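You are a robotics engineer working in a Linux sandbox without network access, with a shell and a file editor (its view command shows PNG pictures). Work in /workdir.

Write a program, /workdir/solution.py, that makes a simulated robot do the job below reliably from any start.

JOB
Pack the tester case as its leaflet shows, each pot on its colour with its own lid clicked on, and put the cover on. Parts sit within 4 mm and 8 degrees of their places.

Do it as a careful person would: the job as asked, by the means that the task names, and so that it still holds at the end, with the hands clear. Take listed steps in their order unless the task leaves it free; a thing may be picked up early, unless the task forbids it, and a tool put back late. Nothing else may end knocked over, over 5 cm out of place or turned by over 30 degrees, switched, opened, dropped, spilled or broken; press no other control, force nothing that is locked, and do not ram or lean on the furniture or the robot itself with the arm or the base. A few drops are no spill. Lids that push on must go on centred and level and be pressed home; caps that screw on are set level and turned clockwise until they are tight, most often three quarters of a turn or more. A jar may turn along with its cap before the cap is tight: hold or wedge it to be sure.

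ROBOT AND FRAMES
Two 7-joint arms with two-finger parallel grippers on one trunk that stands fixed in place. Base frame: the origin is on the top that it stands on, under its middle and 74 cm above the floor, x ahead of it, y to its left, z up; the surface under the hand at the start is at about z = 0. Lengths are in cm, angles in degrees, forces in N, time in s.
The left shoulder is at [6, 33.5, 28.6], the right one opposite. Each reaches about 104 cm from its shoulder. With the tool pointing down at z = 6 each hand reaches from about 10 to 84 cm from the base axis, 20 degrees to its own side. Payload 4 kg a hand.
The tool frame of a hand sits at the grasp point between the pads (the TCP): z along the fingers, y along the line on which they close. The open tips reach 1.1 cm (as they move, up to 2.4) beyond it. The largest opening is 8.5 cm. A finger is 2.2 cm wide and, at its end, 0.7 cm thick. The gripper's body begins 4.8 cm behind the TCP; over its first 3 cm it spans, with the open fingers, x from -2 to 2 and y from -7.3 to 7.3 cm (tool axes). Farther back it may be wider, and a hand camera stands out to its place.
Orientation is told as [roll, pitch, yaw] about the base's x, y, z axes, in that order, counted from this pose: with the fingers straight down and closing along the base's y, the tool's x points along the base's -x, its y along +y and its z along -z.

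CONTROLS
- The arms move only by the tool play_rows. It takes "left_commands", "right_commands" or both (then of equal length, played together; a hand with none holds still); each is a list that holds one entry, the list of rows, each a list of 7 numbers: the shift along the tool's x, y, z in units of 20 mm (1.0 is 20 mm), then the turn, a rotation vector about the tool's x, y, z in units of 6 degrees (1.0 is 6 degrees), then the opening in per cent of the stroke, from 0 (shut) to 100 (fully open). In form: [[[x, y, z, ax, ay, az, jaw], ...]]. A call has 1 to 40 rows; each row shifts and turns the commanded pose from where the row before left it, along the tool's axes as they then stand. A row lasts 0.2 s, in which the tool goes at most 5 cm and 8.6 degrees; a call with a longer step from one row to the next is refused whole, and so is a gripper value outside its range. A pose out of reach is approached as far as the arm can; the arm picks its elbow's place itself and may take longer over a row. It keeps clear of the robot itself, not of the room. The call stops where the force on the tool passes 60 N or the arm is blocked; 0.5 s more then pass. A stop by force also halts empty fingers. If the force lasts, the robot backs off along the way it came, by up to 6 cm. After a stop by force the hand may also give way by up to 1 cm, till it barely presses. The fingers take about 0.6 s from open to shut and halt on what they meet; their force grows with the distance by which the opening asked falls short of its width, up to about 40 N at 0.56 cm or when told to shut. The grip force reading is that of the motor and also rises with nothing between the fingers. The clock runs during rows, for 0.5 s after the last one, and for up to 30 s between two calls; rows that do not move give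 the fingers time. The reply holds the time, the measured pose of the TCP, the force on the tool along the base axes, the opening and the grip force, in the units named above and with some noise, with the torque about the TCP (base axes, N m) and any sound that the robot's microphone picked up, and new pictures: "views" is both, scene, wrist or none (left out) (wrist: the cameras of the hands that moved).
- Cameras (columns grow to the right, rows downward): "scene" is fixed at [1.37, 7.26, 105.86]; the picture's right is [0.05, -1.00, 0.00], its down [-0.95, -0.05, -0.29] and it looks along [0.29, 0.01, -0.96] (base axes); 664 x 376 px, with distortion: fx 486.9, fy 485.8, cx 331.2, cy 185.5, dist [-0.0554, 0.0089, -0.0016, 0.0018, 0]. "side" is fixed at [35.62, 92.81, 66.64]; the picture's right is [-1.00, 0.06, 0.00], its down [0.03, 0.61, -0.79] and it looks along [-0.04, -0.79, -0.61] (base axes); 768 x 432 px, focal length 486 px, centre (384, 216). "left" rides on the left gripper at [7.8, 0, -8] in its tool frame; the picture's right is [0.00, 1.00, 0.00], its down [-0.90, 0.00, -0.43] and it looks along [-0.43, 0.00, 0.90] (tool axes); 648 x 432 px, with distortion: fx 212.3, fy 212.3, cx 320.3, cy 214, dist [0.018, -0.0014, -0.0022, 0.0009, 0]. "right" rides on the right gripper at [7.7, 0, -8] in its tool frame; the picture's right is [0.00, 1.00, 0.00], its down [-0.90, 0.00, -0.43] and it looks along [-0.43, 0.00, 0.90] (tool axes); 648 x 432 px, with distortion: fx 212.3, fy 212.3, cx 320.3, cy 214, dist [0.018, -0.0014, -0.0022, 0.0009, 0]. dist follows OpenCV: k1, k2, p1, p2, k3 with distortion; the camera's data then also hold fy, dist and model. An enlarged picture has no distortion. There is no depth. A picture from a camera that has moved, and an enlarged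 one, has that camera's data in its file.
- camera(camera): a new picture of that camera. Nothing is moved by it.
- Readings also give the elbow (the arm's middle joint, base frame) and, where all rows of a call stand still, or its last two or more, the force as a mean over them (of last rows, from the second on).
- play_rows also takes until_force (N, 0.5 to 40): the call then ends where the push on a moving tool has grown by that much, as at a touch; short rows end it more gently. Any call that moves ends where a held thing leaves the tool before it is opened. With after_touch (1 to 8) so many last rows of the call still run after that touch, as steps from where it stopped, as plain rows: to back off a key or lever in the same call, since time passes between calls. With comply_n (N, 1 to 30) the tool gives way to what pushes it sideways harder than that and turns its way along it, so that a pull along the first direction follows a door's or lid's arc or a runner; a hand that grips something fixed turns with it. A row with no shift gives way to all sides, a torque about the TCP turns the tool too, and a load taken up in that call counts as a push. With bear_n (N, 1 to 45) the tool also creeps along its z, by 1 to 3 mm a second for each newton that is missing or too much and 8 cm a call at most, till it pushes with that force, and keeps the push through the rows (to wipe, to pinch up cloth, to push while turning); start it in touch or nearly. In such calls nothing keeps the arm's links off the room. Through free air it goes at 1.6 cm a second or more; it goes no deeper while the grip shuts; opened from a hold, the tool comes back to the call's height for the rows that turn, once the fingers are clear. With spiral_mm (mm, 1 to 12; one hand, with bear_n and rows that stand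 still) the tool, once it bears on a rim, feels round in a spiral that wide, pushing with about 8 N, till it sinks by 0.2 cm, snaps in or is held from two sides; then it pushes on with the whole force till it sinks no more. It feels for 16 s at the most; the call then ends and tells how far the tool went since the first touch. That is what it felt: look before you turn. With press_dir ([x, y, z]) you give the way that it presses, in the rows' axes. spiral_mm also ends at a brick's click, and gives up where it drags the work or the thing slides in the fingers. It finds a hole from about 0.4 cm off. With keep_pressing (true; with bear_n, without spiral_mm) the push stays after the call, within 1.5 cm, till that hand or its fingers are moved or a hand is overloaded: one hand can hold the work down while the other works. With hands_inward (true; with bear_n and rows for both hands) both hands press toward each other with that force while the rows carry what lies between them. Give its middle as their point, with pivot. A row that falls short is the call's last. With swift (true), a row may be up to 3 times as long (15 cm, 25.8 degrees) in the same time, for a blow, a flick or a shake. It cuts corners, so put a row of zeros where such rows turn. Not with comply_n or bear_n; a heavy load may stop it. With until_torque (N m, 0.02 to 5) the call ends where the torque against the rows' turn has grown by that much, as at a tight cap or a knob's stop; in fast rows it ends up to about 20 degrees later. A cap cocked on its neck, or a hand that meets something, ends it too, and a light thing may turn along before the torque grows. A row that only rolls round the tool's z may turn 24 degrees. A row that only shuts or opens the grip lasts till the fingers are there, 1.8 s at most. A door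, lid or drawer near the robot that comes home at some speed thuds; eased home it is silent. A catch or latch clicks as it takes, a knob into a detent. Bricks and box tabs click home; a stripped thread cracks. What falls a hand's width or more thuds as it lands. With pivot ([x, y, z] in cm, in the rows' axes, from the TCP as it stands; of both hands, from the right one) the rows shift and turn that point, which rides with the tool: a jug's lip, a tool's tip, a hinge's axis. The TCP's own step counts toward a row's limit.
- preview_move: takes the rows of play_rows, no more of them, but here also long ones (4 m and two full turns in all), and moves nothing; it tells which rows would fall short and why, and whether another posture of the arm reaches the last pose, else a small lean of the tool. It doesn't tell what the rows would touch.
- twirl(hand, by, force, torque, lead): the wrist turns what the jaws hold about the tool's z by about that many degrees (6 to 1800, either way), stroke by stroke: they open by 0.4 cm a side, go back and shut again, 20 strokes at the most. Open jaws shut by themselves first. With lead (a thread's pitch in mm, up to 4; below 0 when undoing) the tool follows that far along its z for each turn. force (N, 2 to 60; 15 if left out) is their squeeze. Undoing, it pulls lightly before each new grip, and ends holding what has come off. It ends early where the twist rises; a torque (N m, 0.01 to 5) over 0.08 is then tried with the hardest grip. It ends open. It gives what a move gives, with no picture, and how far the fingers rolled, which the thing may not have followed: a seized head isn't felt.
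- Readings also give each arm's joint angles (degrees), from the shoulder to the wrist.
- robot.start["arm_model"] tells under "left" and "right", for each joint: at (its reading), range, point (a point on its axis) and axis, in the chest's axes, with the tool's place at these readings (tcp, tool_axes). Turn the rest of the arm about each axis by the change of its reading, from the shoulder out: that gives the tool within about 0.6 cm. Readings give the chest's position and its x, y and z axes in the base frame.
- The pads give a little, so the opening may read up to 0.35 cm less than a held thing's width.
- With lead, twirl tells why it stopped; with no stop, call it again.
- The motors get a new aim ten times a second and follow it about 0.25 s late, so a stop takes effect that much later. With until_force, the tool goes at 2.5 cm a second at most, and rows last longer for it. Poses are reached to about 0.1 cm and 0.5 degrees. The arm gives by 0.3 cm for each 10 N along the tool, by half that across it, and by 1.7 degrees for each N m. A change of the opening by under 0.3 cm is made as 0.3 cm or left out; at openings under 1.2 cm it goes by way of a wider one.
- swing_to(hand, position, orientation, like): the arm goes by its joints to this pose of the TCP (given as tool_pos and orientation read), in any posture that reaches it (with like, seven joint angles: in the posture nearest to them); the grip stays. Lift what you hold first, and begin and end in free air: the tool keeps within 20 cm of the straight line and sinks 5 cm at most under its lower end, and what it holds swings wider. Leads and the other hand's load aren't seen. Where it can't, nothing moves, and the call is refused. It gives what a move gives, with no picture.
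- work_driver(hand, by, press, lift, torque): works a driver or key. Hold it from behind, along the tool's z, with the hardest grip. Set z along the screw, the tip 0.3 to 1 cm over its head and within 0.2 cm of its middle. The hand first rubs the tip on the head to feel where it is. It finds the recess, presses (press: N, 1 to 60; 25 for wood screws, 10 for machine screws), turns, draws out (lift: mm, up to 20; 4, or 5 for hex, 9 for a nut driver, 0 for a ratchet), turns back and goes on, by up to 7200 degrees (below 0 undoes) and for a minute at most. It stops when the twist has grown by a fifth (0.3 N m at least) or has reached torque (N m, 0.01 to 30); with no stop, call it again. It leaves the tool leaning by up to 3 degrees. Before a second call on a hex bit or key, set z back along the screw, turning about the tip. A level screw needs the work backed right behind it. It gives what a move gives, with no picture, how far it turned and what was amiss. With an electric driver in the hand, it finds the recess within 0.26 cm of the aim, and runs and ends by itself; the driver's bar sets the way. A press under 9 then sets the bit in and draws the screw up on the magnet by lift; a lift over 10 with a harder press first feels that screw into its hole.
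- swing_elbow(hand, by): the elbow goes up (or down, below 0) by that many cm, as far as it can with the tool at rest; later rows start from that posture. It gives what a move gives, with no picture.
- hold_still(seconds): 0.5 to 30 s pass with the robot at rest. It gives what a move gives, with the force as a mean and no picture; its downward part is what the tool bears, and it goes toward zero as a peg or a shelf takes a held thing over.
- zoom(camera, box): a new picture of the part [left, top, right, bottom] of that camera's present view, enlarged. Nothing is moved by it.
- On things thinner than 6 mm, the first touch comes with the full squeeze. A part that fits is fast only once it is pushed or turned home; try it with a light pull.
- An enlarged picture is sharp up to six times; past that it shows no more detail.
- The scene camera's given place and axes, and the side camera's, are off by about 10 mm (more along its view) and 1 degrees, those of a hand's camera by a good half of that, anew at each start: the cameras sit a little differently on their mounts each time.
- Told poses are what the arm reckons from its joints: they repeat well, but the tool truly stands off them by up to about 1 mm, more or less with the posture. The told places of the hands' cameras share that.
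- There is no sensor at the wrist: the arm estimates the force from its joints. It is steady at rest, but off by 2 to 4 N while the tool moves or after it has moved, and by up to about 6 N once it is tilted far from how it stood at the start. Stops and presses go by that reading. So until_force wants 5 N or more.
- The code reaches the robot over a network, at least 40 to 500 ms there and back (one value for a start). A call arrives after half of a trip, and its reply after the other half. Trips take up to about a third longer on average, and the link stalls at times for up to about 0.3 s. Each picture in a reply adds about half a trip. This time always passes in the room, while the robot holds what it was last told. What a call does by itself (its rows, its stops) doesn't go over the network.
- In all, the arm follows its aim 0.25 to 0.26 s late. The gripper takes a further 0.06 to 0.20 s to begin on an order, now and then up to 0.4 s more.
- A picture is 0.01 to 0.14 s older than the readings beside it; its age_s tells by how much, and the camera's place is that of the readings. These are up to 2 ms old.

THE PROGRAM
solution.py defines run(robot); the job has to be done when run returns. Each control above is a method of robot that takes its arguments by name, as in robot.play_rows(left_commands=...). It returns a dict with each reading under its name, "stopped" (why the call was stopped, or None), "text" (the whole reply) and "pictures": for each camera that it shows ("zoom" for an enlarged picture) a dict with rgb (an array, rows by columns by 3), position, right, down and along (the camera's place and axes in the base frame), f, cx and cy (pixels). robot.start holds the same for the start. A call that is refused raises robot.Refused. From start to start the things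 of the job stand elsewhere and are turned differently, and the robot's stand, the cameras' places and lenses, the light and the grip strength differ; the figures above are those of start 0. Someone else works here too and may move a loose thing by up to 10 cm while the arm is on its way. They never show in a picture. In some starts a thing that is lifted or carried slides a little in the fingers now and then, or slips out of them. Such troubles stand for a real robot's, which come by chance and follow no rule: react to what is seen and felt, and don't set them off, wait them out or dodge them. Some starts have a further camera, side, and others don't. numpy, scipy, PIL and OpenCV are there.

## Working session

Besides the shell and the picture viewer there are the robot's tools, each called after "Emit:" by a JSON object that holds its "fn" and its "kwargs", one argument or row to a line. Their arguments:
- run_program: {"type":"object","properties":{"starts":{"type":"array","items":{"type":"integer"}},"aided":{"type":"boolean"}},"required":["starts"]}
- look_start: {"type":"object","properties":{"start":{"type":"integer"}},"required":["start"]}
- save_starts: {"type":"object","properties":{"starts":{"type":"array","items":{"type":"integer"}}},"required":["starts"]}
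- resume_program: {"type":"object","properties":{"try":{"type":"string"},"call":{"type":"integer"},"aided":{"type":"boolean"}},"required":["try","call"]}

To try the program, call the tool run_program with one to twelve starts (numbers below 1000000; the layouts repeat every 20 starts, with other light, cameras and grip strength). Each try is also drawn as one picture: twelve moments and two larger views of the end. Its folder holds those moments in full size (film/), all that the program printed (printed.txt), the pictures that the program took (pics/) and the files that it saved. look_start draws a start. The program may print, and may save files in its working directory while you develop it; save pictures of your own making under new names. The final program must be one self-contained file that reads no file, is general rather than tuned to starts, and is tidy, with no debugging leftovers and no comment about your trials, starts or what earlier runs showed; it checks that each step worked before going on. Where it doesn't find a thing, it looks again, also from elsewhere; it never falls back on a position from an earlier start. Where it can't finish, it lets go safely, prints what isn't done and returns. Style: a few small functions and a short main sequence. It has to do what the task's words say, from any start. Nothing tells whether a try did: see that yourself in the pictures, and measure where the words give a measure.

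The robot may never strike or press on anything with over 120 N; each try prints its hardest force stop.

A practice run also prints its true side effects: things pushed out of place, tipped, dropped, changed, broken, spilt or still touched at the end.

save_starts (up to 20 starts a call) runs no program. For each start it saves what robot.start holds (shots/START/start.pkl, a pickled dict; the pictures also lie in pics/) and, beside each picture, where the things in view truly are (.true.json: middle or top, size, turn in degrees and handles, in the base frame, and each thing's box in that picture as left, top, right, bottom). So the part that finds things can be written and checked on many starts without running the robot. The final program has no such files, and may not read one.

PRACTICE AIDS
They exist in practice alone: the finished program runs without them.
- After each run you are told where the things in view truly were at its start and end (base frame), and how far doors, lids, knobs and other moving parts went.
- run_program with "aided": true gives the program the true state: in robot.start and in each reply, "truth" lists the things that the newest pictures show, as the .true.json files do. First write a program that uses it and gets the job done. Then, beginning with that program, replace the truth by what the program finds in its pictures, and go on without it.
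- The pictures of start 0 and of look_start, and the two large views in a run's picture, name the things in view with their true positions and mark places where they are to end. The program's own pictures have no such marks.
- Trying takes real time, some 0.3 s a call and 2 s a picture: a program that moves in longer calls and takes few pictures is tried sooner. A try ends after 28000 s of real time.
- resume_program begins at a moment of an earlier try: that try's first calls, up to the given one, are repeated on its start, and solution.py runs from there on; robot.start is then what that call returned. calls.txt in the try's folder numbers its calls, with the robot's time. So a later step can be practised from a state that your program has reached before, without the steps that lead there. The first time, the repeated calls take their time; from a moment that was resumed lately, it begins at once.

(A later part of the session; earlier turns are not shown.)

```bash
cd /workdir && cat build.sh && wc -l src/*.py && cat src/a_*.py src/b_*.py
```

```text
#!/bin/bash
cd /workdir; cat src/[a-w]_*.py > core.py; cat core.py src/dev.py "$@" > solution.py; python -m py_compile solution.py
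   88 src/a_geometry.py
  246 src/b_models.py
  179 src/c_vision.py
  128 src/d_arm.py
   74 src/dev.py
  186 src/e_bench.py
  175 src/f_finding.py
  297 src/g_handling.py
   46 src/x_collect.py
 1419 total
"""Packs the tester case in the order of its leaflet and puts the cover on.

Every thing is a small painted 3-D model that is fitted to the pictures of the hand cameras.
Lengths are in cm and angles in degrees; poses are 4 x 4 matrices, singly or in stacks.
"""
import copy
import functools
import itertools

import cv2
import numpy as np
from numpy.linalg import inv, norm
from scipy.optimize import least_squares
from scipy.spatial import ConvexHull
from scipy.spatial.transform import Rotation

RANDOM = np.random.default_rng(0)


class Trouble(Exception):
    """A step did not work."""


# ---------------------------------------------------------------- poses

def frame(shift=(0, 0, 0), turn=(0, 0, 0)):
    """The pose with this shift and rotation vector."""
    shift, turn = np.broadcast_arrays(np.asarray(shift, float), np.radians(turn))
    pose = np.zeros(shift.shape[:-1] + (4, 4))
    pose[..., :3, :3] = Rotation.from_rotvec(turn.reshape(-1, 3)).as_matrix().reshape(turn.shape + (3,))
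    pose[..., :3, 3], pose[..., 3, 3] = shift, 1
    return pose


def from_axes(axes, position):
    return np.vstack([np.column_stack([*axes, position]), [0, 0, 0, 1]])


def turn_of(pose):
    return np.degrees(Rotation.from_matrix(pose[..., :3, :3]).as_rotvec())


def about(axis, angles):
    return frame(turn=np.multiply.outer(angles, np.eye(3)['xyz'.index(axis)]))


def products(first, second):
    """Every pose of one stack times every pose of another."""
    return (first.reshape(-1, 1, 4, 4) @ second.reshape(1, -1, 4, 4)).reshape(-1, 4, 4)


def nudge(pose, change):
    """The pose shifted, and turned on the spot, in the axes of the base."""
    moved = frame(turn=change[..., 3:]) @ pose
    moved[..., :3, 3] = pose[..., :3, 3] + change[..., :3]
    return moved


def raised(pose, height):
    return frame([0, 0, height]) @ pose


def carry(pose, points):
    return points @ pose[..., :3, :3].swapaxes(-1, -2) + pose[..., None, :3, 3]


def tilt(pose):
    return np.degrees(np.arccos(np.clip(pose[..., 2, 2], -1, 1)))


def apart(first, second):
    """The distance and the angle between two poses."""
    return norm((first - second)[..., :3, 3], axis=-1), norm(turn_of(inv(first) @ second), axis=-1)


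def between(start, end):
    """The change that nudges one pose into another."""
    return np.r_[end[:3, 3] - start[:3, 3], turn_of(end @ inv(start))]


def line(start, end, step=4.8, turn=8.3):
    """Poses after start that lead straight to end."""
    change = between(start, end)
    count = int(max(norm(change[:3]) / step, norm(change[3:]) / turn)) + 1
    return nudge(start, np.outer(np.arange(1, count + 1) / count, change))


DOWN = about('y', 180)


# ---------------------------------------------------------------- models

COLOURS = ('red', 'orange', 'yellow', 'green', 'blue', 'purple')
PAINTS = {  # ranges of hue, saturation and brightness after white balance
    'red': ((-14, 17), (.3, 2), (.1, 2)), 'orange': ((15, 35), (.57, 2), (.2, 2)),
    'yellow': ((36, 64), (.45, 2), (.2, 2)), 'green': ((62, 145), (.2, 2), (.1, 2)),
    'teal': ((135, 198), (.22, 2), (.1, 2)), 'blue': ((203, 250), (.15, 2), (.1, 2)),
    'purple': ((252, 335), (.15, 2), (.1, 2)), 'wood': ((24, 44), (.34, .66), (.25, 2)),
    'cream': ((33, 66), (.14, .42), (.35, 2)), 'white': ((-200, 200), (-1, .4), (.3, 2)),
    'dark': ((-200, 200), (-1, 2), (-1, .55)), 'pale': ((-200, 200), (-1, .32), (-1, 2))}
COMMON = {'white': .25, 'pale': .25, 'cream': .5}  # paints that count for less where they are met
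WOOD_RGB = np.array([185, 148, 100])
BOARD_TOP, FLOOR, FOAM_TOP = .9, 1.9, 3.3
WELLS = [(x, y) for x in (6.8, 1.4) for y in (8.2, 2.8, -2.6)]
ROLLER_WELLS = [(6.8, -8.3), (1.4, -8.3)]
SLOTS = [(-3.63, 0, 1.6, 6.1, 2.5), (-7.73, 5.5, .88, 4.85, 3), (-7.73, -5.5, .88, 4.85, 3)]


def box(x, y, z):
    return np.array(list(itertools.product(x, y, z)), float)


def cylinder(radius, z, at=(0, 0)):
    rim = complex(*at) + radius * np.exp(2j * np.pi * np.arange(16) / 16)
    return np.array([(p.real, p.imag, height) for p in rim for height in z])


def planes(corners):
    return np.unique(ConvexHull(corners).equations.round(4), axis=0)


def loft(profile, core=(0, 0), at=(0, 0)):
    """A skin round a core rectangle, from rows of radius, height and the paint that follows."""
    rim = np.exp(2j * np.pi * (np.arange(40) + .5) / 40)
    corner = np.sign(rim.real) * core[0] + 1j * np.sign(rim.imag) * core[1]
    rings = np.array([complex(*at) + radius * rim + corner * (radius > 0) for radius, *_ in profile])
    heights = np.array([[row[1]] * len(rim) for row in profile])
    return np.stack([rings.real, rings.imag, heights], -1), [row[2] for row in profile[:-1]]


def block(half, z, radius, top, side, at=(0, 0)):
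    """The skin of a box with rounded edges."""
    bend = [(max(radius * np.sin(a), .001), radius * (1 - np.cos(a))) for a in np.radians([0, 30, 60, 90])]
    profile = [(0, z[0], side)] + [(r, z[0] + dz, side) for r, dz in bend]
    profile += [(r, z[1] - dz, top) for r, dz in bend[::-1]] + [(0, z[1])]
    return loft(profile, np.subtract(half, radius), at)


def patch(half, z, paint, at=(0, 0)):
    """The skin of a flat painted rectangle."""
    return loft([(.02, z, 'margin'), (.01, z, paint), (0, z)], half, at)


class Shape:
    """Painted faces with sample dots, the edges between the faces, and convex solids."""

    def __init__(self, skins, solids, key=None, clear=False, bores=np.zeros((0, 3)), fine=.12):
        self.key, self.clear, self.bores = key, clear, bores
        self.corners, self.solids = np.vstack(solids), [planes(solid) for solid in solids]
        self.radius = norm(self.corners, axis=1).max()
        self.spacing = .1 + self.radius / 40
        quads, paints, sides = [], [], []
        for rings, band_paints in skins:
            ahead = np.roll(rings, -1, 1)
            number = len(paints) + np.arange(rings[1:, :, 0].size).reshape(len(rings) - 1, -1)
            quads.append(np.stack([rings[:-1], ahead[:-1], ahead[1:], rings[1:]], 2).reshape(-1, 4, 3))
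            paints += [face for paint in band_paints for face in np.broadcast_to(paint, rings.shape[1])]
            sides += [(face, other, 1) for face, other in zip(number[1:].flat, number[:-1].flat)]
            sides += [(face, other, 3) for face, other in zip(number.flat, np.roll(number, 1, 1).flat)]
        quads, paints = np.concatenate(quads), np.array(paints)
        normals = np.cross(quads[:, 2] - quads[:, 0], quads[:, 3] - quads[:, 1]) / 2
        areas = norm(normals, axis=1) + 1e-12
        self.normals, self.middles = normals / areas[:, None], quads.mean(1)
        self.ranges = np.array([PAINTS.get(paint, np.zeros((3, 2))) for paint in paints], float)
        self.sample_edges(quads, paints, np.array(sides), fine)
        self.sample_faces(quads, paints, areas)

    def sample_edges(self, quads, paints, sides, fine):
        starts = quads[sides[:, 0], 0]
        runs = quads[sides[:, 0], sides[:, 2]] - starts
        counts = norm(runs, axis=1) / np.clip(norm(runs, axis=1) / 12, fine, self.spacing)
        marks = np.arange(counts.sum())
        edge = np.searchsorted(counts.cumsum()[:-1], marks, 'right')
        self.tangents = runs[edge] / norm(runs[edge], axis=1)[:, None]
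        self.edges = starts[edge] + runs[edge] * (1 - (counts.cumsum()[edge] - marks) / counts[edge])[:, None]
        self.between = sides[edge, :2]
        self.border = np.not_equal(*paints[self.between].T)

    def sample_faces(self, quads, paints, areas, count=160):
        kinds = np.unique(np.char.add(paints, np.where(abs(self.normals[:, 2]) > .9, ' end', '')), return_inverse=True)[1]
        share = areas / np.bincount(kinds, areas)[kinds] ** .5 * np.isin(paints, list(PAINTS))
        ends = np.cumsum(share + 1e-12)
        face = np.searchsorted(ends, (np.arange(count) + .5) / count * ends[-1])
        u, v = RANDOM.random((2, count, 1))
        a, b, c, d = quads[face].swapaxes(0, 1)
        self.dots = (1 - v) * (a + u * (b - a)) + v * (d + u * (c - d))
        self.dot_normals, self.dot_paints, self.dot_ranges = self.normals[face], paints[face], self.ranges[face]
        self.dot_worths = np.array([COMMON.get(paint, 1) for paint in self.dot_paints])

    def outline(self, eye):
        """Which edge samples show as a contour or a change of paint, and which of their two faces show."""
        facing = (((eye - self.middles) * self.normals).sum(1) > 0)[self.between]
        return (facing.sum(1) == 1) | (facing.all(1) & self.border), facing


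def case_shape():
    hull = [loft([(.01, z, 'shell'), (0, z)], half)[0][0] for half, z in
            (((10.15, 11.95), BOARD_TOP), ((10.15, 11.95), FLOOR), ((9.5, 11.3), FOAM_TOP), ((0, 0), FOAM_TOP))]
    skins = [(np.array(hull), ['shell'] * 3), loft([(.01, FOAM_TOP, 'dark'), (0, FOAM_TOP)], (9.4, 11.2))]
    bores = np.column_stack([WELLS + ROLLER_WELLS, [1.85] * 6 + [1.55] * 2])
    for (*at, radius), paint in zip(bores, COLOURS + ('base',) * 2):
        skins.append(loft([(radius + .1, FOAM_TOP, 'dark'), (radius, FOAM_TOP, 'dark'), (radius, FLOOR)], at=at))
        skins.append(loft([(1.6, FLOOR, 'base'), (1.5, FLOOR, paint), (0, FLOOR)], at=at))
    solids = [box((-10.15, 10.15), (-11.95, 11.95), (BOARD_TOP, FLOOR)), box((-9.5, 9.5), (-11.3, 11.3), (FLOOR, FOAM_TOP))]
    for (x, y, wide, long, gap), side in itertools.product(SLOTS, (1, -1)):
        solids.append(box((x - wide - .3, x + wide + .3), (y + side * gap, y + side * (long + .3)), (FOAM_TOP, 3.8)))
    return Shape(skins, solids, 'blue', bores=bores, fine=.5)


def pot_shape(colour):
    label = [colour] * 27 + ['pale'] * 13
    profile = [(0, -2, 'white'), (1.7, -2, 'white'), (1.8, -1.9, 'white'), (1.8, -1.6, colour), (1.8, -1.24, label),
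               (1.8, .57, colour), (1.8, .96, 'white'), (1.8, 1.2, 'white'), (1.6, 1.25, 'white'), (1.47, 2, 'white'), (1.05, 2, colour), (0, 2)]
    return Shape([loft(profile)], [cylinder(1.8, (-2, 1.2)), cylinder(1.55, (1.2, 2))], colour)


def lid_shape(colour):
    profile = [(0, -.6), (1.8, -.6), (1.9, -.5), (1.9, .5), (1.8, .6), (0, .6)]
    return Shape([loft([row + (colour,) for row in profile])], [cylinder(1.9, (-.6, .6))], colour)


def roller_shape():
    profile = [(0, -2.5, 'dark'), (.3, -2.5, 'yellow'), (.6, -2.5, 'cream'), (1.32, -2.5, 'cream'), (1.5, -2.3, 'cream'),
               (1.5, 2.3, 'cream'), (1.32, 2.5, 'cream'), (.6, 2.5, 'yellow'), (.3, 2.5, 'dark'), (0, 2.5)]
    return Shape([loft(profile)], [cylinder(1.5, (-2.5, 2.5))], 'cream')


def swatch_shape():
    skins = [block((6, 1.5), (-.7, .7), .14, 'card', 'card'), loft([(.01, .7, 'white'), (0, .7)], (1, 1.3), (4.8, 0))]
    skins += [patch((.65, 1.13), .71, colour, (2.94 - 1.5 * k, 0)) for k, colour in enumerate(COLOURS)]
    return Shape(skins, [box(np.linspace(-6, 6, 7), (-1.5, 1.5), (-.7, .7))], 'green')


def brush_shape():
    pieces = [(-1.91, 2.87, .61, .61, .45, 'teal'), (1.77, .81, .81, .61, .15, 'pale'), (3.68, 1.1, .76, .5, .25, 'wood')]
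    return Shape([block((long, wide), (-tall, tall), radius, paint, paint, (x, 0)) for x, long, wide, tall, radius, paint in pieces],
                 [box((x - long, x, x + long), (-wide, wide), (-tall, tall)) for x, long, wide, tall, *_ in pieces], 'teal')


def cover_shape():
    skins = [block((11.75, 9.95), (-4.1, 1.8), .01, 'glass', 'glass'), block((4, .79), (1.8, 4.15), .28, 'wood', 'wood'),
             loft([(5, 1.8, 'pale'), (2, 1.8)], (4, .8))]
    solids = [box(np.linspace(-11.75, 11.75, 9), np.linspace(-9.95, 9.95, 7), (-4.1, 1.8)), box((-4, 4), (-.8, .8), (1.8, 4.15))]
    return Shape(skins, solids, 'wood', clear=True)


def board_shape():
    skins = [block((16.5, 42.5), (0, BOARD_TOP), .01, 'top', 'shade'), loft([(4, 0, 'pale'), (.5, 0)], (16.5, 42.5)),
             loft([(3, BOARD_TOP, 'wood'), (.01, BOARD_TOP)], (13, 39))]
    return Shape(skins, [box((-16.5, 16.5), (-42.5, 42.5), (-1, BOARD_TOP))])


class Thing:
    """A shape and where it is believed to be."""

    def __init__(self, name, shape, pose=None):
        self.name, self.shape, self.pose = name, shape, pose

    def corners(self):
        return carry(self.pose, self.shape.corners)

    def distance(self, points):
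        """How far the points are from the thing; below 0 inside it."""
        local = carry(inv(self.pose), points)
        return np.min([(local @ solid[:, :3].T + solid[:, 3]).max(-1) for solid in self.shape.solids], 0)

    def hides(self, eye, points, margin):
        """Which points the thing, grown by a margin, hides from the eye."""
        local, hidden = carry(inv(self.pose), np.vstack([eye, points])), np.zeros(len(points), bool)
        if all(norm(np.cross(local[0], local[1:]), axis=1) > (self.shape.radius + 1) * norm(local[1:] - local[0], axis=1)):
            return hidden
        for solid in self.shape.solids:
            heights = local @ solid[:, :3].T + solid[:, 3] - margin
            fall = heights[0] - heights[1:] + 1e-9
            crossing = heights[0] / fall
            hidden |= np.where(fall > 0, crossing, 0).max(1) < np.where(fall < 0, crossing, 1).min(1).clip(max=1)
        eye, ends, bores = local[0], local[1:], self.shape.bores
        mouths = ends + (eye - ends) * ((FOAM_TOP - ends[:, 2:]) / (eye[2] - ends[:, 2:])).clip(min=0)
        return hidden & (norm(mouths[:, None, :2] - bores[:, :2], axis=-1) > bores[:, 2] - .05).all(1)


class Part(Thing):
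    """A thing to be packed. While a hand or the case holds it, its pose follows that holder."""

    def __init__(self, name, shape, seat, depth, rests, symmetries, width, grips):
        self.seat, self.depth, self.rests, self.symmetries = seat, depth, rests, symmetries
        self.width, self.grips, self.holder, self.last = width, grips, None, None
        self.clicks, self.sure, self.doubt = name.endswith('lid'), 0, .85
        super().__init__(name, shape)

    @property
    def pose(self):
        return self.offset if self.holder is None else self.holder.pose @ self.offset

    @pose.setter
    def pose(self, pose):
        self.offset = pose if self.holder is None else inv(self.holder.pose) @ pose

    def pass_to(self, holder):
        pose, self.holder = self.pose, holder
        self.pose = pose

    def forget(self):
        self.last, self.holder, self.offset = self.pose, None, None


def grips(width, depths, leans, along=(0,), turns=(0,)):
    """Tool poses that close along a part's y, lean about it, and reach down to these heights of the part."""
    poses = []
    for lowest, lean, x, turn in itertools.product(depths, leans, along, turns):
        sine = np.sin(np.radians(lean))
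        corner = np.clip(1.2 * sine, -.7, .7)
        on_pad = frame([corner, 0, -tip_reach(width)])
        poses.append(frame([x, 0, lowest + 1.1 * abs(sine) - corner * sine]) @ about('z', turn) @ about('y', lean) @ DOWN @ on_pad)
    return np.array(poses)


def leaflet():
    """The parts in the order of the leaflet."""
    spin, flat, flip = about('z', np.arange(0, 360, 15)), about('y', [0]), about('x', [0, 180])
    steep, slight = (0, -15, 15, -30, 30, -45, 45, -60, 60), (0, -12, 12, -25, 25)
    parts = [Part(f'{colour} pot', pot_shape(colour), frame([*well, 3.9]), 1.4, about('y', [0, 90, 180]), spin, 3.6,
                  grips(3.6, (-.2,), steep)) for colour, well in zip(COLOURS, WELLS)]
    parts += [Part(f'{colour} lid', lid_shape(colour), frame([*well, 5.7]), .8, flat, spin, 3.8,
                   grips(3.8, (-.35, -.1), slight)) for colour, well in zip(COLOURS, WELLS)]
    roller, brush = roller_shape(), brush_shape()
    parts += [Part('roller', roller, frame([*well, 4.4]), 1.4, about('y', [0, 90]), products(spin, flip), 3,
                   grips(3, (-.1,), steep)) for well in ROLLER_WELLS]
    parts += [Part('swatch book', swatch_shape(), frame([*SLOTS[0][:2], 4], [0, 0, 90]), .5, flat, flat, 3,
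                   grips(3, (-.35, 0), slight, (0, -1, 1), (0, 180)))]
    parts += [Part('brush', brush, frame([*slot[:2], 3.9], [0, 0, -90]), .5, flat, flip, 1.2,
                   grips(1.2, (-.35, -.2), slight, (-.5, -1.5), (0, 180))) for slot in SLOTS[1:]]
    return parts + [Part('cover', cover_shape(), frame([0, 0, 6], [0, 0, 90]), 1.4, flat, about('z', [0, 180]), 1.6,
                         grips(1.6, (2.3,), slight))]
```

```bash
cd /workdir && cat src/c_*.py src/d_*.py
```

```text
# ---------------------------------------------------------------- vision

GOOD_FIT = .8
CROWD = 2.5


def evidence(hsv, ranges):
    """From -1 to 1: how well these colours lie within the ranges of a paint."""
    away = abs(hsv - np.mean(ranges, -1))
    away[..., 0] = 180 - abs(180 - away[..., 0])
    return np.clip(((np.ptp(ranges, axis=-1) / 2 - away) / (3, .05, .05)).min(-1), -1, 1)


def camera_pose(picture):
    return from_axes([picture[axis] for axis in ('right', 'down', 'along')], picture['position'])


class View:
    """A picture of a hand camera, without distortion and with the hand's own parts masked."""

    def __init__(self, picture, arm):
        self.f, self.centre, rgb = picture['f'], np.array([picture['cx'], picture['cy']]), picture['rgb']
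        if 'dist' in picture:
            lens = np.array([[self.f, 0, picture['cx']], [0, self.f, picture['cy']], [0, 0, 1]])
            rgb = cv2.undistort(rgb, lens, np.array(picture['dist'], float))
        self.rgb = cv2.GaussianBlur(np.float32(rgb * arm.gains / 255), (0, 0), .8)
        self.hsv, self.glare = cv2.cvtColor(self.rgb, cv2.COLOR_RGB2HSV), rgb.min(-1) > 235
        self.arm, self.told = arm, camera_pose(picture)
        self.mask = np.pad(np.ones(np.subtract(rgb.shape[:2], 10), np.uint8), 5)
        for solid in finger_solids(arm.gap, .12) + PALM[:1]:
            outline = np.int32(self.project(carry(arm.pose, solid)))
            cv2.fillConvexPoly(self.mask, cv2.convexHull(outline), 0)

    @property
    def camera(self):
        return self.told @ self.arm.mount

    @property
    def eye(self):
        return self.camera[:3, 3]

    def dehazed(self, thing):
        """This view without the milky veil that lies over the dark faces of the thing."""
        at, view = self.pixels(carry(thing.pose, thing.shape.dots[thing.shape.dot_paints == 'dark'])), copy.copy(self)
        if self.mask[at].any():
            veil = np.median(self.rgb[at][self.mask[at] > 0], 0)
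            view.rgb = np.sqrt(np.clip(3 * (self.rgb ** 2 - veil ** 2) + .05, 0, 1))
            view.hsv = cv2.cvtColor(view.rgb, cv2.COLOR_RGB2HSV)
        return view

    def project(self, points):
        local = carry(inv(self.camera), points)
        return self.centre + self.f * local[..., :2] / local[..., 2:].clip(min=.5)

    def cast(self, pixels, height):
        """The points at this height that these pixels show."""
        rays = np.column_stack([(pixels - self.centre) / self.f, np.ones(len(pixels))]) @ self.camera[:3, :3].T
        return self.eye + rays * (height - self.eye[2]) / rays[:, 2:].clip(max=-.01)

    def pixels(self, points):
        column, row = np.moveaxis(self.project(points).round().astype(int), -1, 0)
        return row.clip(0, self.mask.shape[0] - 1), column.clip(0, self.mask.shape[1] - 1)

    def blobs(self, paint):
        """The middle pixels of the patches of a paint."""
        found = np.uint8(evidence(self.hsv, PAINTS[paint]) > .3) & self.mask
        _, _, sizes, middles = cv2.connectedComponentsWithStats(cv2.morphologyEx(found, cv2.MORPH_OPEN, np.ones((3, 3))))
        return middles[1:][sizes[1:, -1] * (norm(self.cast(middles[1:], 2) - self.eye, axis=1) / self.f) ** 2 > 1]

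    def votes(self, shape, poses):
        """For each pose and sample dot: how much it shows, and how well its paint agrees."""
        dots = carry(poses, shape.dots)
        sight = self.eye - dots
        facing = (sight * (shape.dot_normals @ poses[..., :3, :3].swapaxes(-1, -2))).sum(-1) / norm(sight, axis=-1)
        at = self.pixels(dots)
        return facing.clip(min=0) * self.mask[at] * ~self.glare[at], evidence(self.hsv[at], shape.dot_ranges).clip(max=shape.dot_worths)

    def shows(self, points, thing, others):
        shown = self.mask[self.pixels(points)] > 0
        for other in others:
            if not other.shape.clear:
                shown &= ~other.hides(self.eye, points, -.1 if other is thing else .15)
        return shown

    def match(self, thing, others, reach):
        """Points on the thing's visible edges, their normals in the picture, the edges found there and their strength."""
        shape = thing.shape
        used, facing = shape.outline(carry(inv(thing.pose), self.eye[None]))
        used[used] = self.shows(carry(thing.pose, shape.edges[used]), thing, others)
        local, faces = shape.edges[used], shape.between[used]
        if not used.any():
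            return local, local[:, :2], local[:, :2], local[:, 0]
        points = carry(thing.pose, local)
        pixels = self.project(points)
        along = self.project(carry(thing.pose, local + .01 * shape.tangents[used])) - pixels
        normals = along[:, ::-1] * (1, -1) / (norm(along, axis=1, keepdims=True) + 1e-9)
        scale = self.f / norm(points - self.eye, axis=1, keepdims=True)
        span, steps = np.maximum(reach * scale, 2) * normals, np.linspace(-1, 1, 33)
        trail = pixels[:, None] + steps[:, None] * span[:, None]
        slope = norm(np.subtract(*self.beside(trail, normals * .7)), axis=-1)
        ahead, behind = self.beside(trail, normals * np.maximum(1.5, scale / 16), cv2.COLOR_RGB2HSV)
        sides = np.sign(((self.project(carry(thing.pose, shape.middles[faces])) - pixels[:, None]) * normals[:, None]).sum(-1))
        change = [evidence(ahead, ranges) - evidence(behind, ranges) for ranges in shape.ranges[faces.T][:, :, None]]
        painted = ((sides * facing[used]).T[..., None] * change).sum(0).clip(-1, 2)
        peak = (slope[:, 1:-1] >= slope[:, :-2]) & (slope[:, 1:-1] >= slope[:, 2:]) & (slope[:, 1:-1] > .012)
        best = (peak * (slope ** .5 * np.exp(painted / 2 - steps ** 2))[:, 1:-1]).argmax(1)
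        before, top, after = np.take_along_axis(slope, best[:, None] + np.arange(3), 1).T
        shift = steps[best + 1] + ((after - before) / (2 * top - before - after + 1e-9)).clip(-1, 1) / 32
        shift[~peak.any(1)] = 50
        across, beside = abs((pixels[:, None] - pixels) @ np.stack([normals, normals[:, ::-1] * (1, -1)], -1)).transpose(2, 0, 1)
        crowded = (across > .5) & (across < CROWD) & (beside < .6 * shape.spacing * scale)
        found = points, normals / np.maximum(reach / 4 * scale, .4), pixels + shift[:, None] * span, (top / .08).clip(max=1)
        return [item[~crowded.any(1)] for item in found]

    def beside(self, trail, offset, code=None):
        sides = [cv2.remap(self.rgb, np.float32(trail + sign * offset[:, None]), None, cv2.INTER_CUBIC) for sign in (1, -1)]
        return [cv2.cvtColor(side, code) for side in sides] if code else sides


def score(shape, poses, views):
    """How well the paints agree with the views in each pose."""
    weights, votes = np.concatenate([view.votes(shape, poses) for view in views], -1)
    return (weights * votes).sum(-1) / (weights.sum(-1) + 15)


def search(shape, poses, views, freedom, settle=lambda poses: poses, weight=1 / 6):
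    """The pose near one of these whose paints agree best with the views; low poses are the likelier."""
    for spread in (1, .7, .45, .3, .2, .1):
        seeds = poses[np.arange(max(120, 12 * len(poses))) % len(poses)]
        changes = RANDOM.normal(0, spread, (len(seeds), len(freedom))) @ freedom
        poses = settle(np.concatenate([poses, nudge(seeds, changes)]))
        poses = poses[np.argsort(poses[:, 2, 3] * weight - score(shape, poses, views))[:int(3 + 12 * spread)]]
    return poses[0]


def agreement(thing, views, others):
    """How much of the thing the views show, and how well that agrees with its paints (-1 to 1)."""
    shown = agreed = 0
    for view in views:
        weights, votes = view.votes(thing.shape, thing.pose)
        weights *= view.shows(carry(thing.pose, thing.shape.dots), thing, others)
        shown, agreed = shown + weights.sum(), agreed + weights @ votes
    return shown, agreed / (shown + 1e-9)


def fit(thing, views, others, freedom, reach=.3, riders=()):
    """Moves the thing, with its riders, onto the edges in the views. Returns the share of its edges that are met."""
    start, amounts = thing.pose, np.zeros(len(freedom))
    probes, pairs = np.vstack([amounts, .01 * np.eye(len(freedom))]), list(itertools.product(views, [thing, *riders]))
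    for span in (reach, reach * .6, max(reach * .3, .1), .1):
        matches = [view.match(member, others, span) for view, member in pairs]
        for _ in range(4):
            shifts = nudge(start, (amounts + probes) @ freedom) @ inv(thing.pose)
            misses = np.hstack([((view.project(carry(shifts, points)) - found) * normals).sum(-1)
                                for (view, _), (points, normals, found, _) in zip(pairs, matches)])
            slopes, weights = (misses[1:] - misses[0]) / .01, .2 / (1 + misses[0] ** 2 / 4) ** 2
            amounts -= np.linalg.solve(slopes * weights @ slopes.T + np.eye(len(freedom)),
                                       slopes * weights @ misses[0] + amounts)
        thing.pose = nudge(start, amounts @ freedom)
    return np.hstack([match[3] for match in matches]) @ (abs(misses[0]) < 2) / (misses.shape[1] + 5)


def best_fit(thing, views, others, freedom, reach, riders=(), tries=5, hint=None, enough=GOOD_FIT):
    """Fits the thing from its pose, from a hint and from poses round them, till it fits well. Returns that share."""
    start, results = thing.pose, []
    for k in range(1, tries + 1):
        support = fit(thing, views, others, freedom, reach, riders)
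        distance, angle = apart(start, thing.pose)
        oddness = (distance + np.radians(angle) * thing.shape.radius) / 15
        results.append((support + agreement(thing, views, others)[1] / 2 - oddness, support, thing.pose))
        _, support, best = max(results, key=lambda result: result[0])
        if support > enough:
            break
        scatter = RANDOM.normal(0, (k - 1) % 3, len(freedom)) @ freedom
        thing.pose = hint if k == 2 and hint is not None else nudge(best if k % 2 else start, scatter)
    thing.pose = best
    return support


# ---------------------------------------------------------------- arms

FULL_GAP = 8.5
PALM = [cylinder(3.8, (-6.5, -13)), box((-5.8, 0), (-1.8, 1.8), (-7.2, -11.3)),
        box((6.4, 10.8), (-2.2, 2.2), (-7.5, -12)), box((0, 7.5), (-4.7, 4.7), (-13.5, -17))]
LINK_RADII = np.array([8.5, 6, 5.5, 6.5, 8.5, 6, 5, 5.5, 6.5, 5.5, 5.5, 8, 8])


def tip_reach(gap):
    """How far the finger tips stand beyond the TCP."""
    return np.sqrt(5.67 ** 2 - (gap / 2 - .54) ** 2) - 3.18


def finger_solids(gap, grown=0.):
    half, tip = gap / 2 - grown, tip_reach(gap) + grown
    pad = [(half, tip), (half + .75 + 2 * grown, tip), (half + 1.4, tip - 1.3), (half + 1.4, tip - 3.8), (half, tip - 3.8)]
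    links = [(half + .2, tip - 3.8), (half + 1.4, tip - 3), (half + 3.1, tip - 4.8), (7, -6.5), (7, -9), (.7, -8)]
    return [np.array([(x, side * y, z) for y, z in section for x in (-wide - grown, wide + grown)])
            for side in (1, -1) for section, wide in ((pad, 1.1), (links, 1.8))]


def spread_points(solids):
    """Points at the corners of the solids and between them."""
    points = [a + share * (b - a) for solid in solids for a, b in itertools.combinations(solid, 2)
              for share in (0, .25, .5, .75, 1)]
    grid = np.array([point / (.35 if point[2] > -1.5 else .8 if point[2] > -5 else 1.5) for point in points]).round()
    return np.array(points)[np.unique(grid, axis=0, return_index=True)[1]]


class Arm:
    """One arm: its readings, its kinematics and its moves."""

    def __init__(self, robot, side):
        model, chest = robot.start['arm_model'][side], from_axes(robot.start['chest axes'], robot.start['chest position'])
        self.robot, self.side, self.mount, self.gains = robot, side, np.eye(4), np.ones(3)
        self.rest, self.limits = np.array(model['at']), np.array(model['range'])
        self.tool = chest @ from_axes(model['tool_axes'], model['tcp'])
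        self.places, self.axes = carry(chest, np.array(model['point'])), model['axis'] @ chest[:3, :3].T
        self.twists = [np.vstack([np.column_stack([np.cross(np.eye(3), axis), np.cross(place, axis)]), np.zeros(4)])
                       for place, axis in zip(self.places, self.axes)]
        self.snaps = 0
        self.read(robot.start)
        self.opening, picture = FULL_GAP, robot.start['pictures'][side]
        self.camera_in_hand, self.parked = inv(self.pose) @ camera_pose(picture), self.angles
        view = View(picture, self)
        self.gains = WOOD_RGB / 255 / np.median(view.rgb[evidence(view.hsv, PAINTS['wood']) * view.mask > 0], 0)

    def read(self, reply):
        self.reply, self.gap = reply, reply[self.side + '_finger_gap']
        self.snaps += 'snap' in str(reply.get('heard'))
        self.angles = np.array(reply[self.side + '_joint angles'])
        turn = Rotation.from_euler('xyz', reply[self.side + '_orientation'], degrees=True).as_rotvec(degrees=True)
        self.pose = self.aim = frame(reply[self.side + '_tool_pos'], turn) @ DOWN

    def chain(self, angles):
        """Tool poses, joint places and joint axes for rows of joint angles."""
        link, places, axes = np.tile(np.eye(4), (len(angles), 1, 1)), [], []
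        for place, axis, twist, angle in zip(self.places, self.axes, self.twists, np.radians(angles - self.rest).T):
            places.append(link[:, :3, :3] @ place + link[:, :3, 3])
            axes.append(link[:, :3, :3] @ axis)
            link = link @ (np.eye(4) + np.sin(angle)[:, None, None] * twist + (1 - np.cos(angle))[:, None, None] * twist @ twist)
        return link @ self.tool, np.stack(places, 1), np.stack(axes, 1)

    def solve(self, poses, angles, steps, free=np.ones(7)):
        """Joint angles for the poses by least-norm steps, and whether they get there."""
        for _ in range(steps):
            tools, places, axes = self.chain(angles)
            error = np.hstack([(poses - tools)[:, :3, 3] / 100, np.radians(turn_of(poses @ inv(tools)))])
            slopes = np.dstack([np.cross(axes, tools[:, None, :3, 3] - places) / 100, axes]) * free[:, None]
            step = np.degrees(slopes @ np.linalg.solve(slopes.swapaxes(1, 2) @ slopes + 1e-5 * np.eye(6), error[..., None]))[..., 0]
            angles = angles + step / np.maximum(1, abs(step).max(1, keepdims=True) / 35)
        return angles, norm(error, axis=1) < .005

    def upright(self, poses, swivel=0):
        """Joint angles for the poses with the elbow on top, and whether they get there."""
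        x, y, _ = (carry(poses, np.array([[0, 0, -31.]]))[:, 0] - self.places[1]).T
        angles = np.tile([0, 20., swivel, 100, 0, 60, 0], (len(poses), 1))
        angles[:, 0] = np.degrees(np.arctan2(y, x)) * self.axes[0, 2] + swivel
        angles, reached = self.solve(poses, angles, 12, np.arange(7) != 2)
        return (angles + 180) % 360 - 180, reached

    def spheres(self, angles):
        """The middles of a row of spheres that enclose the arm."""
        tools, places, _ = self.chain(angles)
        ends = [places[:, 1], places[:, 3], places[:, 5], tools[:, :3, 3]]
        shares = [(k, share) for k in range(2) for share in (0, .25, .5, .75)] + [(2, s) for s in (0, .2, .4, .6, .8)]
        return np.stack([ends[k] + share * (ends[k + 1] - ends[k]) for k, share in shares], 1)

    def play(self, poses, opening=None, rest=0, **options):
        """Takes the TCP through these poses, with the jaws at this opening. Rows count from the commanded pose, aim."""
        self.opening = self.opening if opening is None else min(opening, FULL_GAP)
        corners = [self.aim, *poses, *[poses[-1]] * rest]
        path = np.concatenate([[self.aim], *map(line, corners, corners[1:])])
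        steps = inv(path[:-1]) @ path[1:]
        rows = np.column_stack([steps[:, :3, 3] / 2, turn_of(steps) / 6, np.full(len(steps), 100 * self.opening / FULL_GAP)])
        for first in range(0, len(rows), 40):
            self.read(self.robot.play_rows(**{self.side + '_commands': [rows[first:first + 40].tolist()]}, **options))
            if self.reply['stopped']:
                return
        if np.less(apart(path[-1], self.pose), (.25, 1.2)).all() and 'bear_n' not in options:
            self.aim = nudge(path[-1], between(path[-1], self.pose) / 3)

    def swing(self, angles):
        """Goes by the joints to this posture."""
        pose = self.chain(angles[None])[0][0]
        orientation = Rotation.from_matrix((pose @ DOWN)[:3, :3]).as_euler('xyz', degrees=True)
        try:
            self.read(self.robot.swing_to(hand=self.side, position=pose[:3, 3].tolist(),
                                          orientation=orientation.tolist(), like=angles.tolist()))
        except self.robot.Refused as refusal:
            raise Trouble(refusal)
        if self.reply['stopped']:
            raise Trouble(self.reply['stopped'])

    def view(self, points=None):
        """A new picture: the whole of it, or enlarged to show these points."""
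        if points is None:
            return View(self.robot.camera(camera=self.side)['pictures'][self.side], self)
        whole = self.robot.start['pictures'][self.side]
        local = carry(inv(self.pose @ self.camera_in_hand @ self.mount), points)
        pixels = (whole['cx'], whole['cy']) + whole['f'] * local[:, :2] / local[:, 2:].clip(min=.5)
        size = np.array(whole['rgb'].shape[1::-1])
        half = size / 2 * np.clip((np.ptp(pixels, axis=0) / size).max(), 1 / 5, 1)
        middle = np.clip((pixels.min(0) + pixels.max(0)) / 2, half, size - half)
        edges = np.r_[middle - half, middle + half].astype(int).tolist()
        return View(self.robot.zoom(camera=self.side, box=edges)['pictures']['zoom'], self)
```

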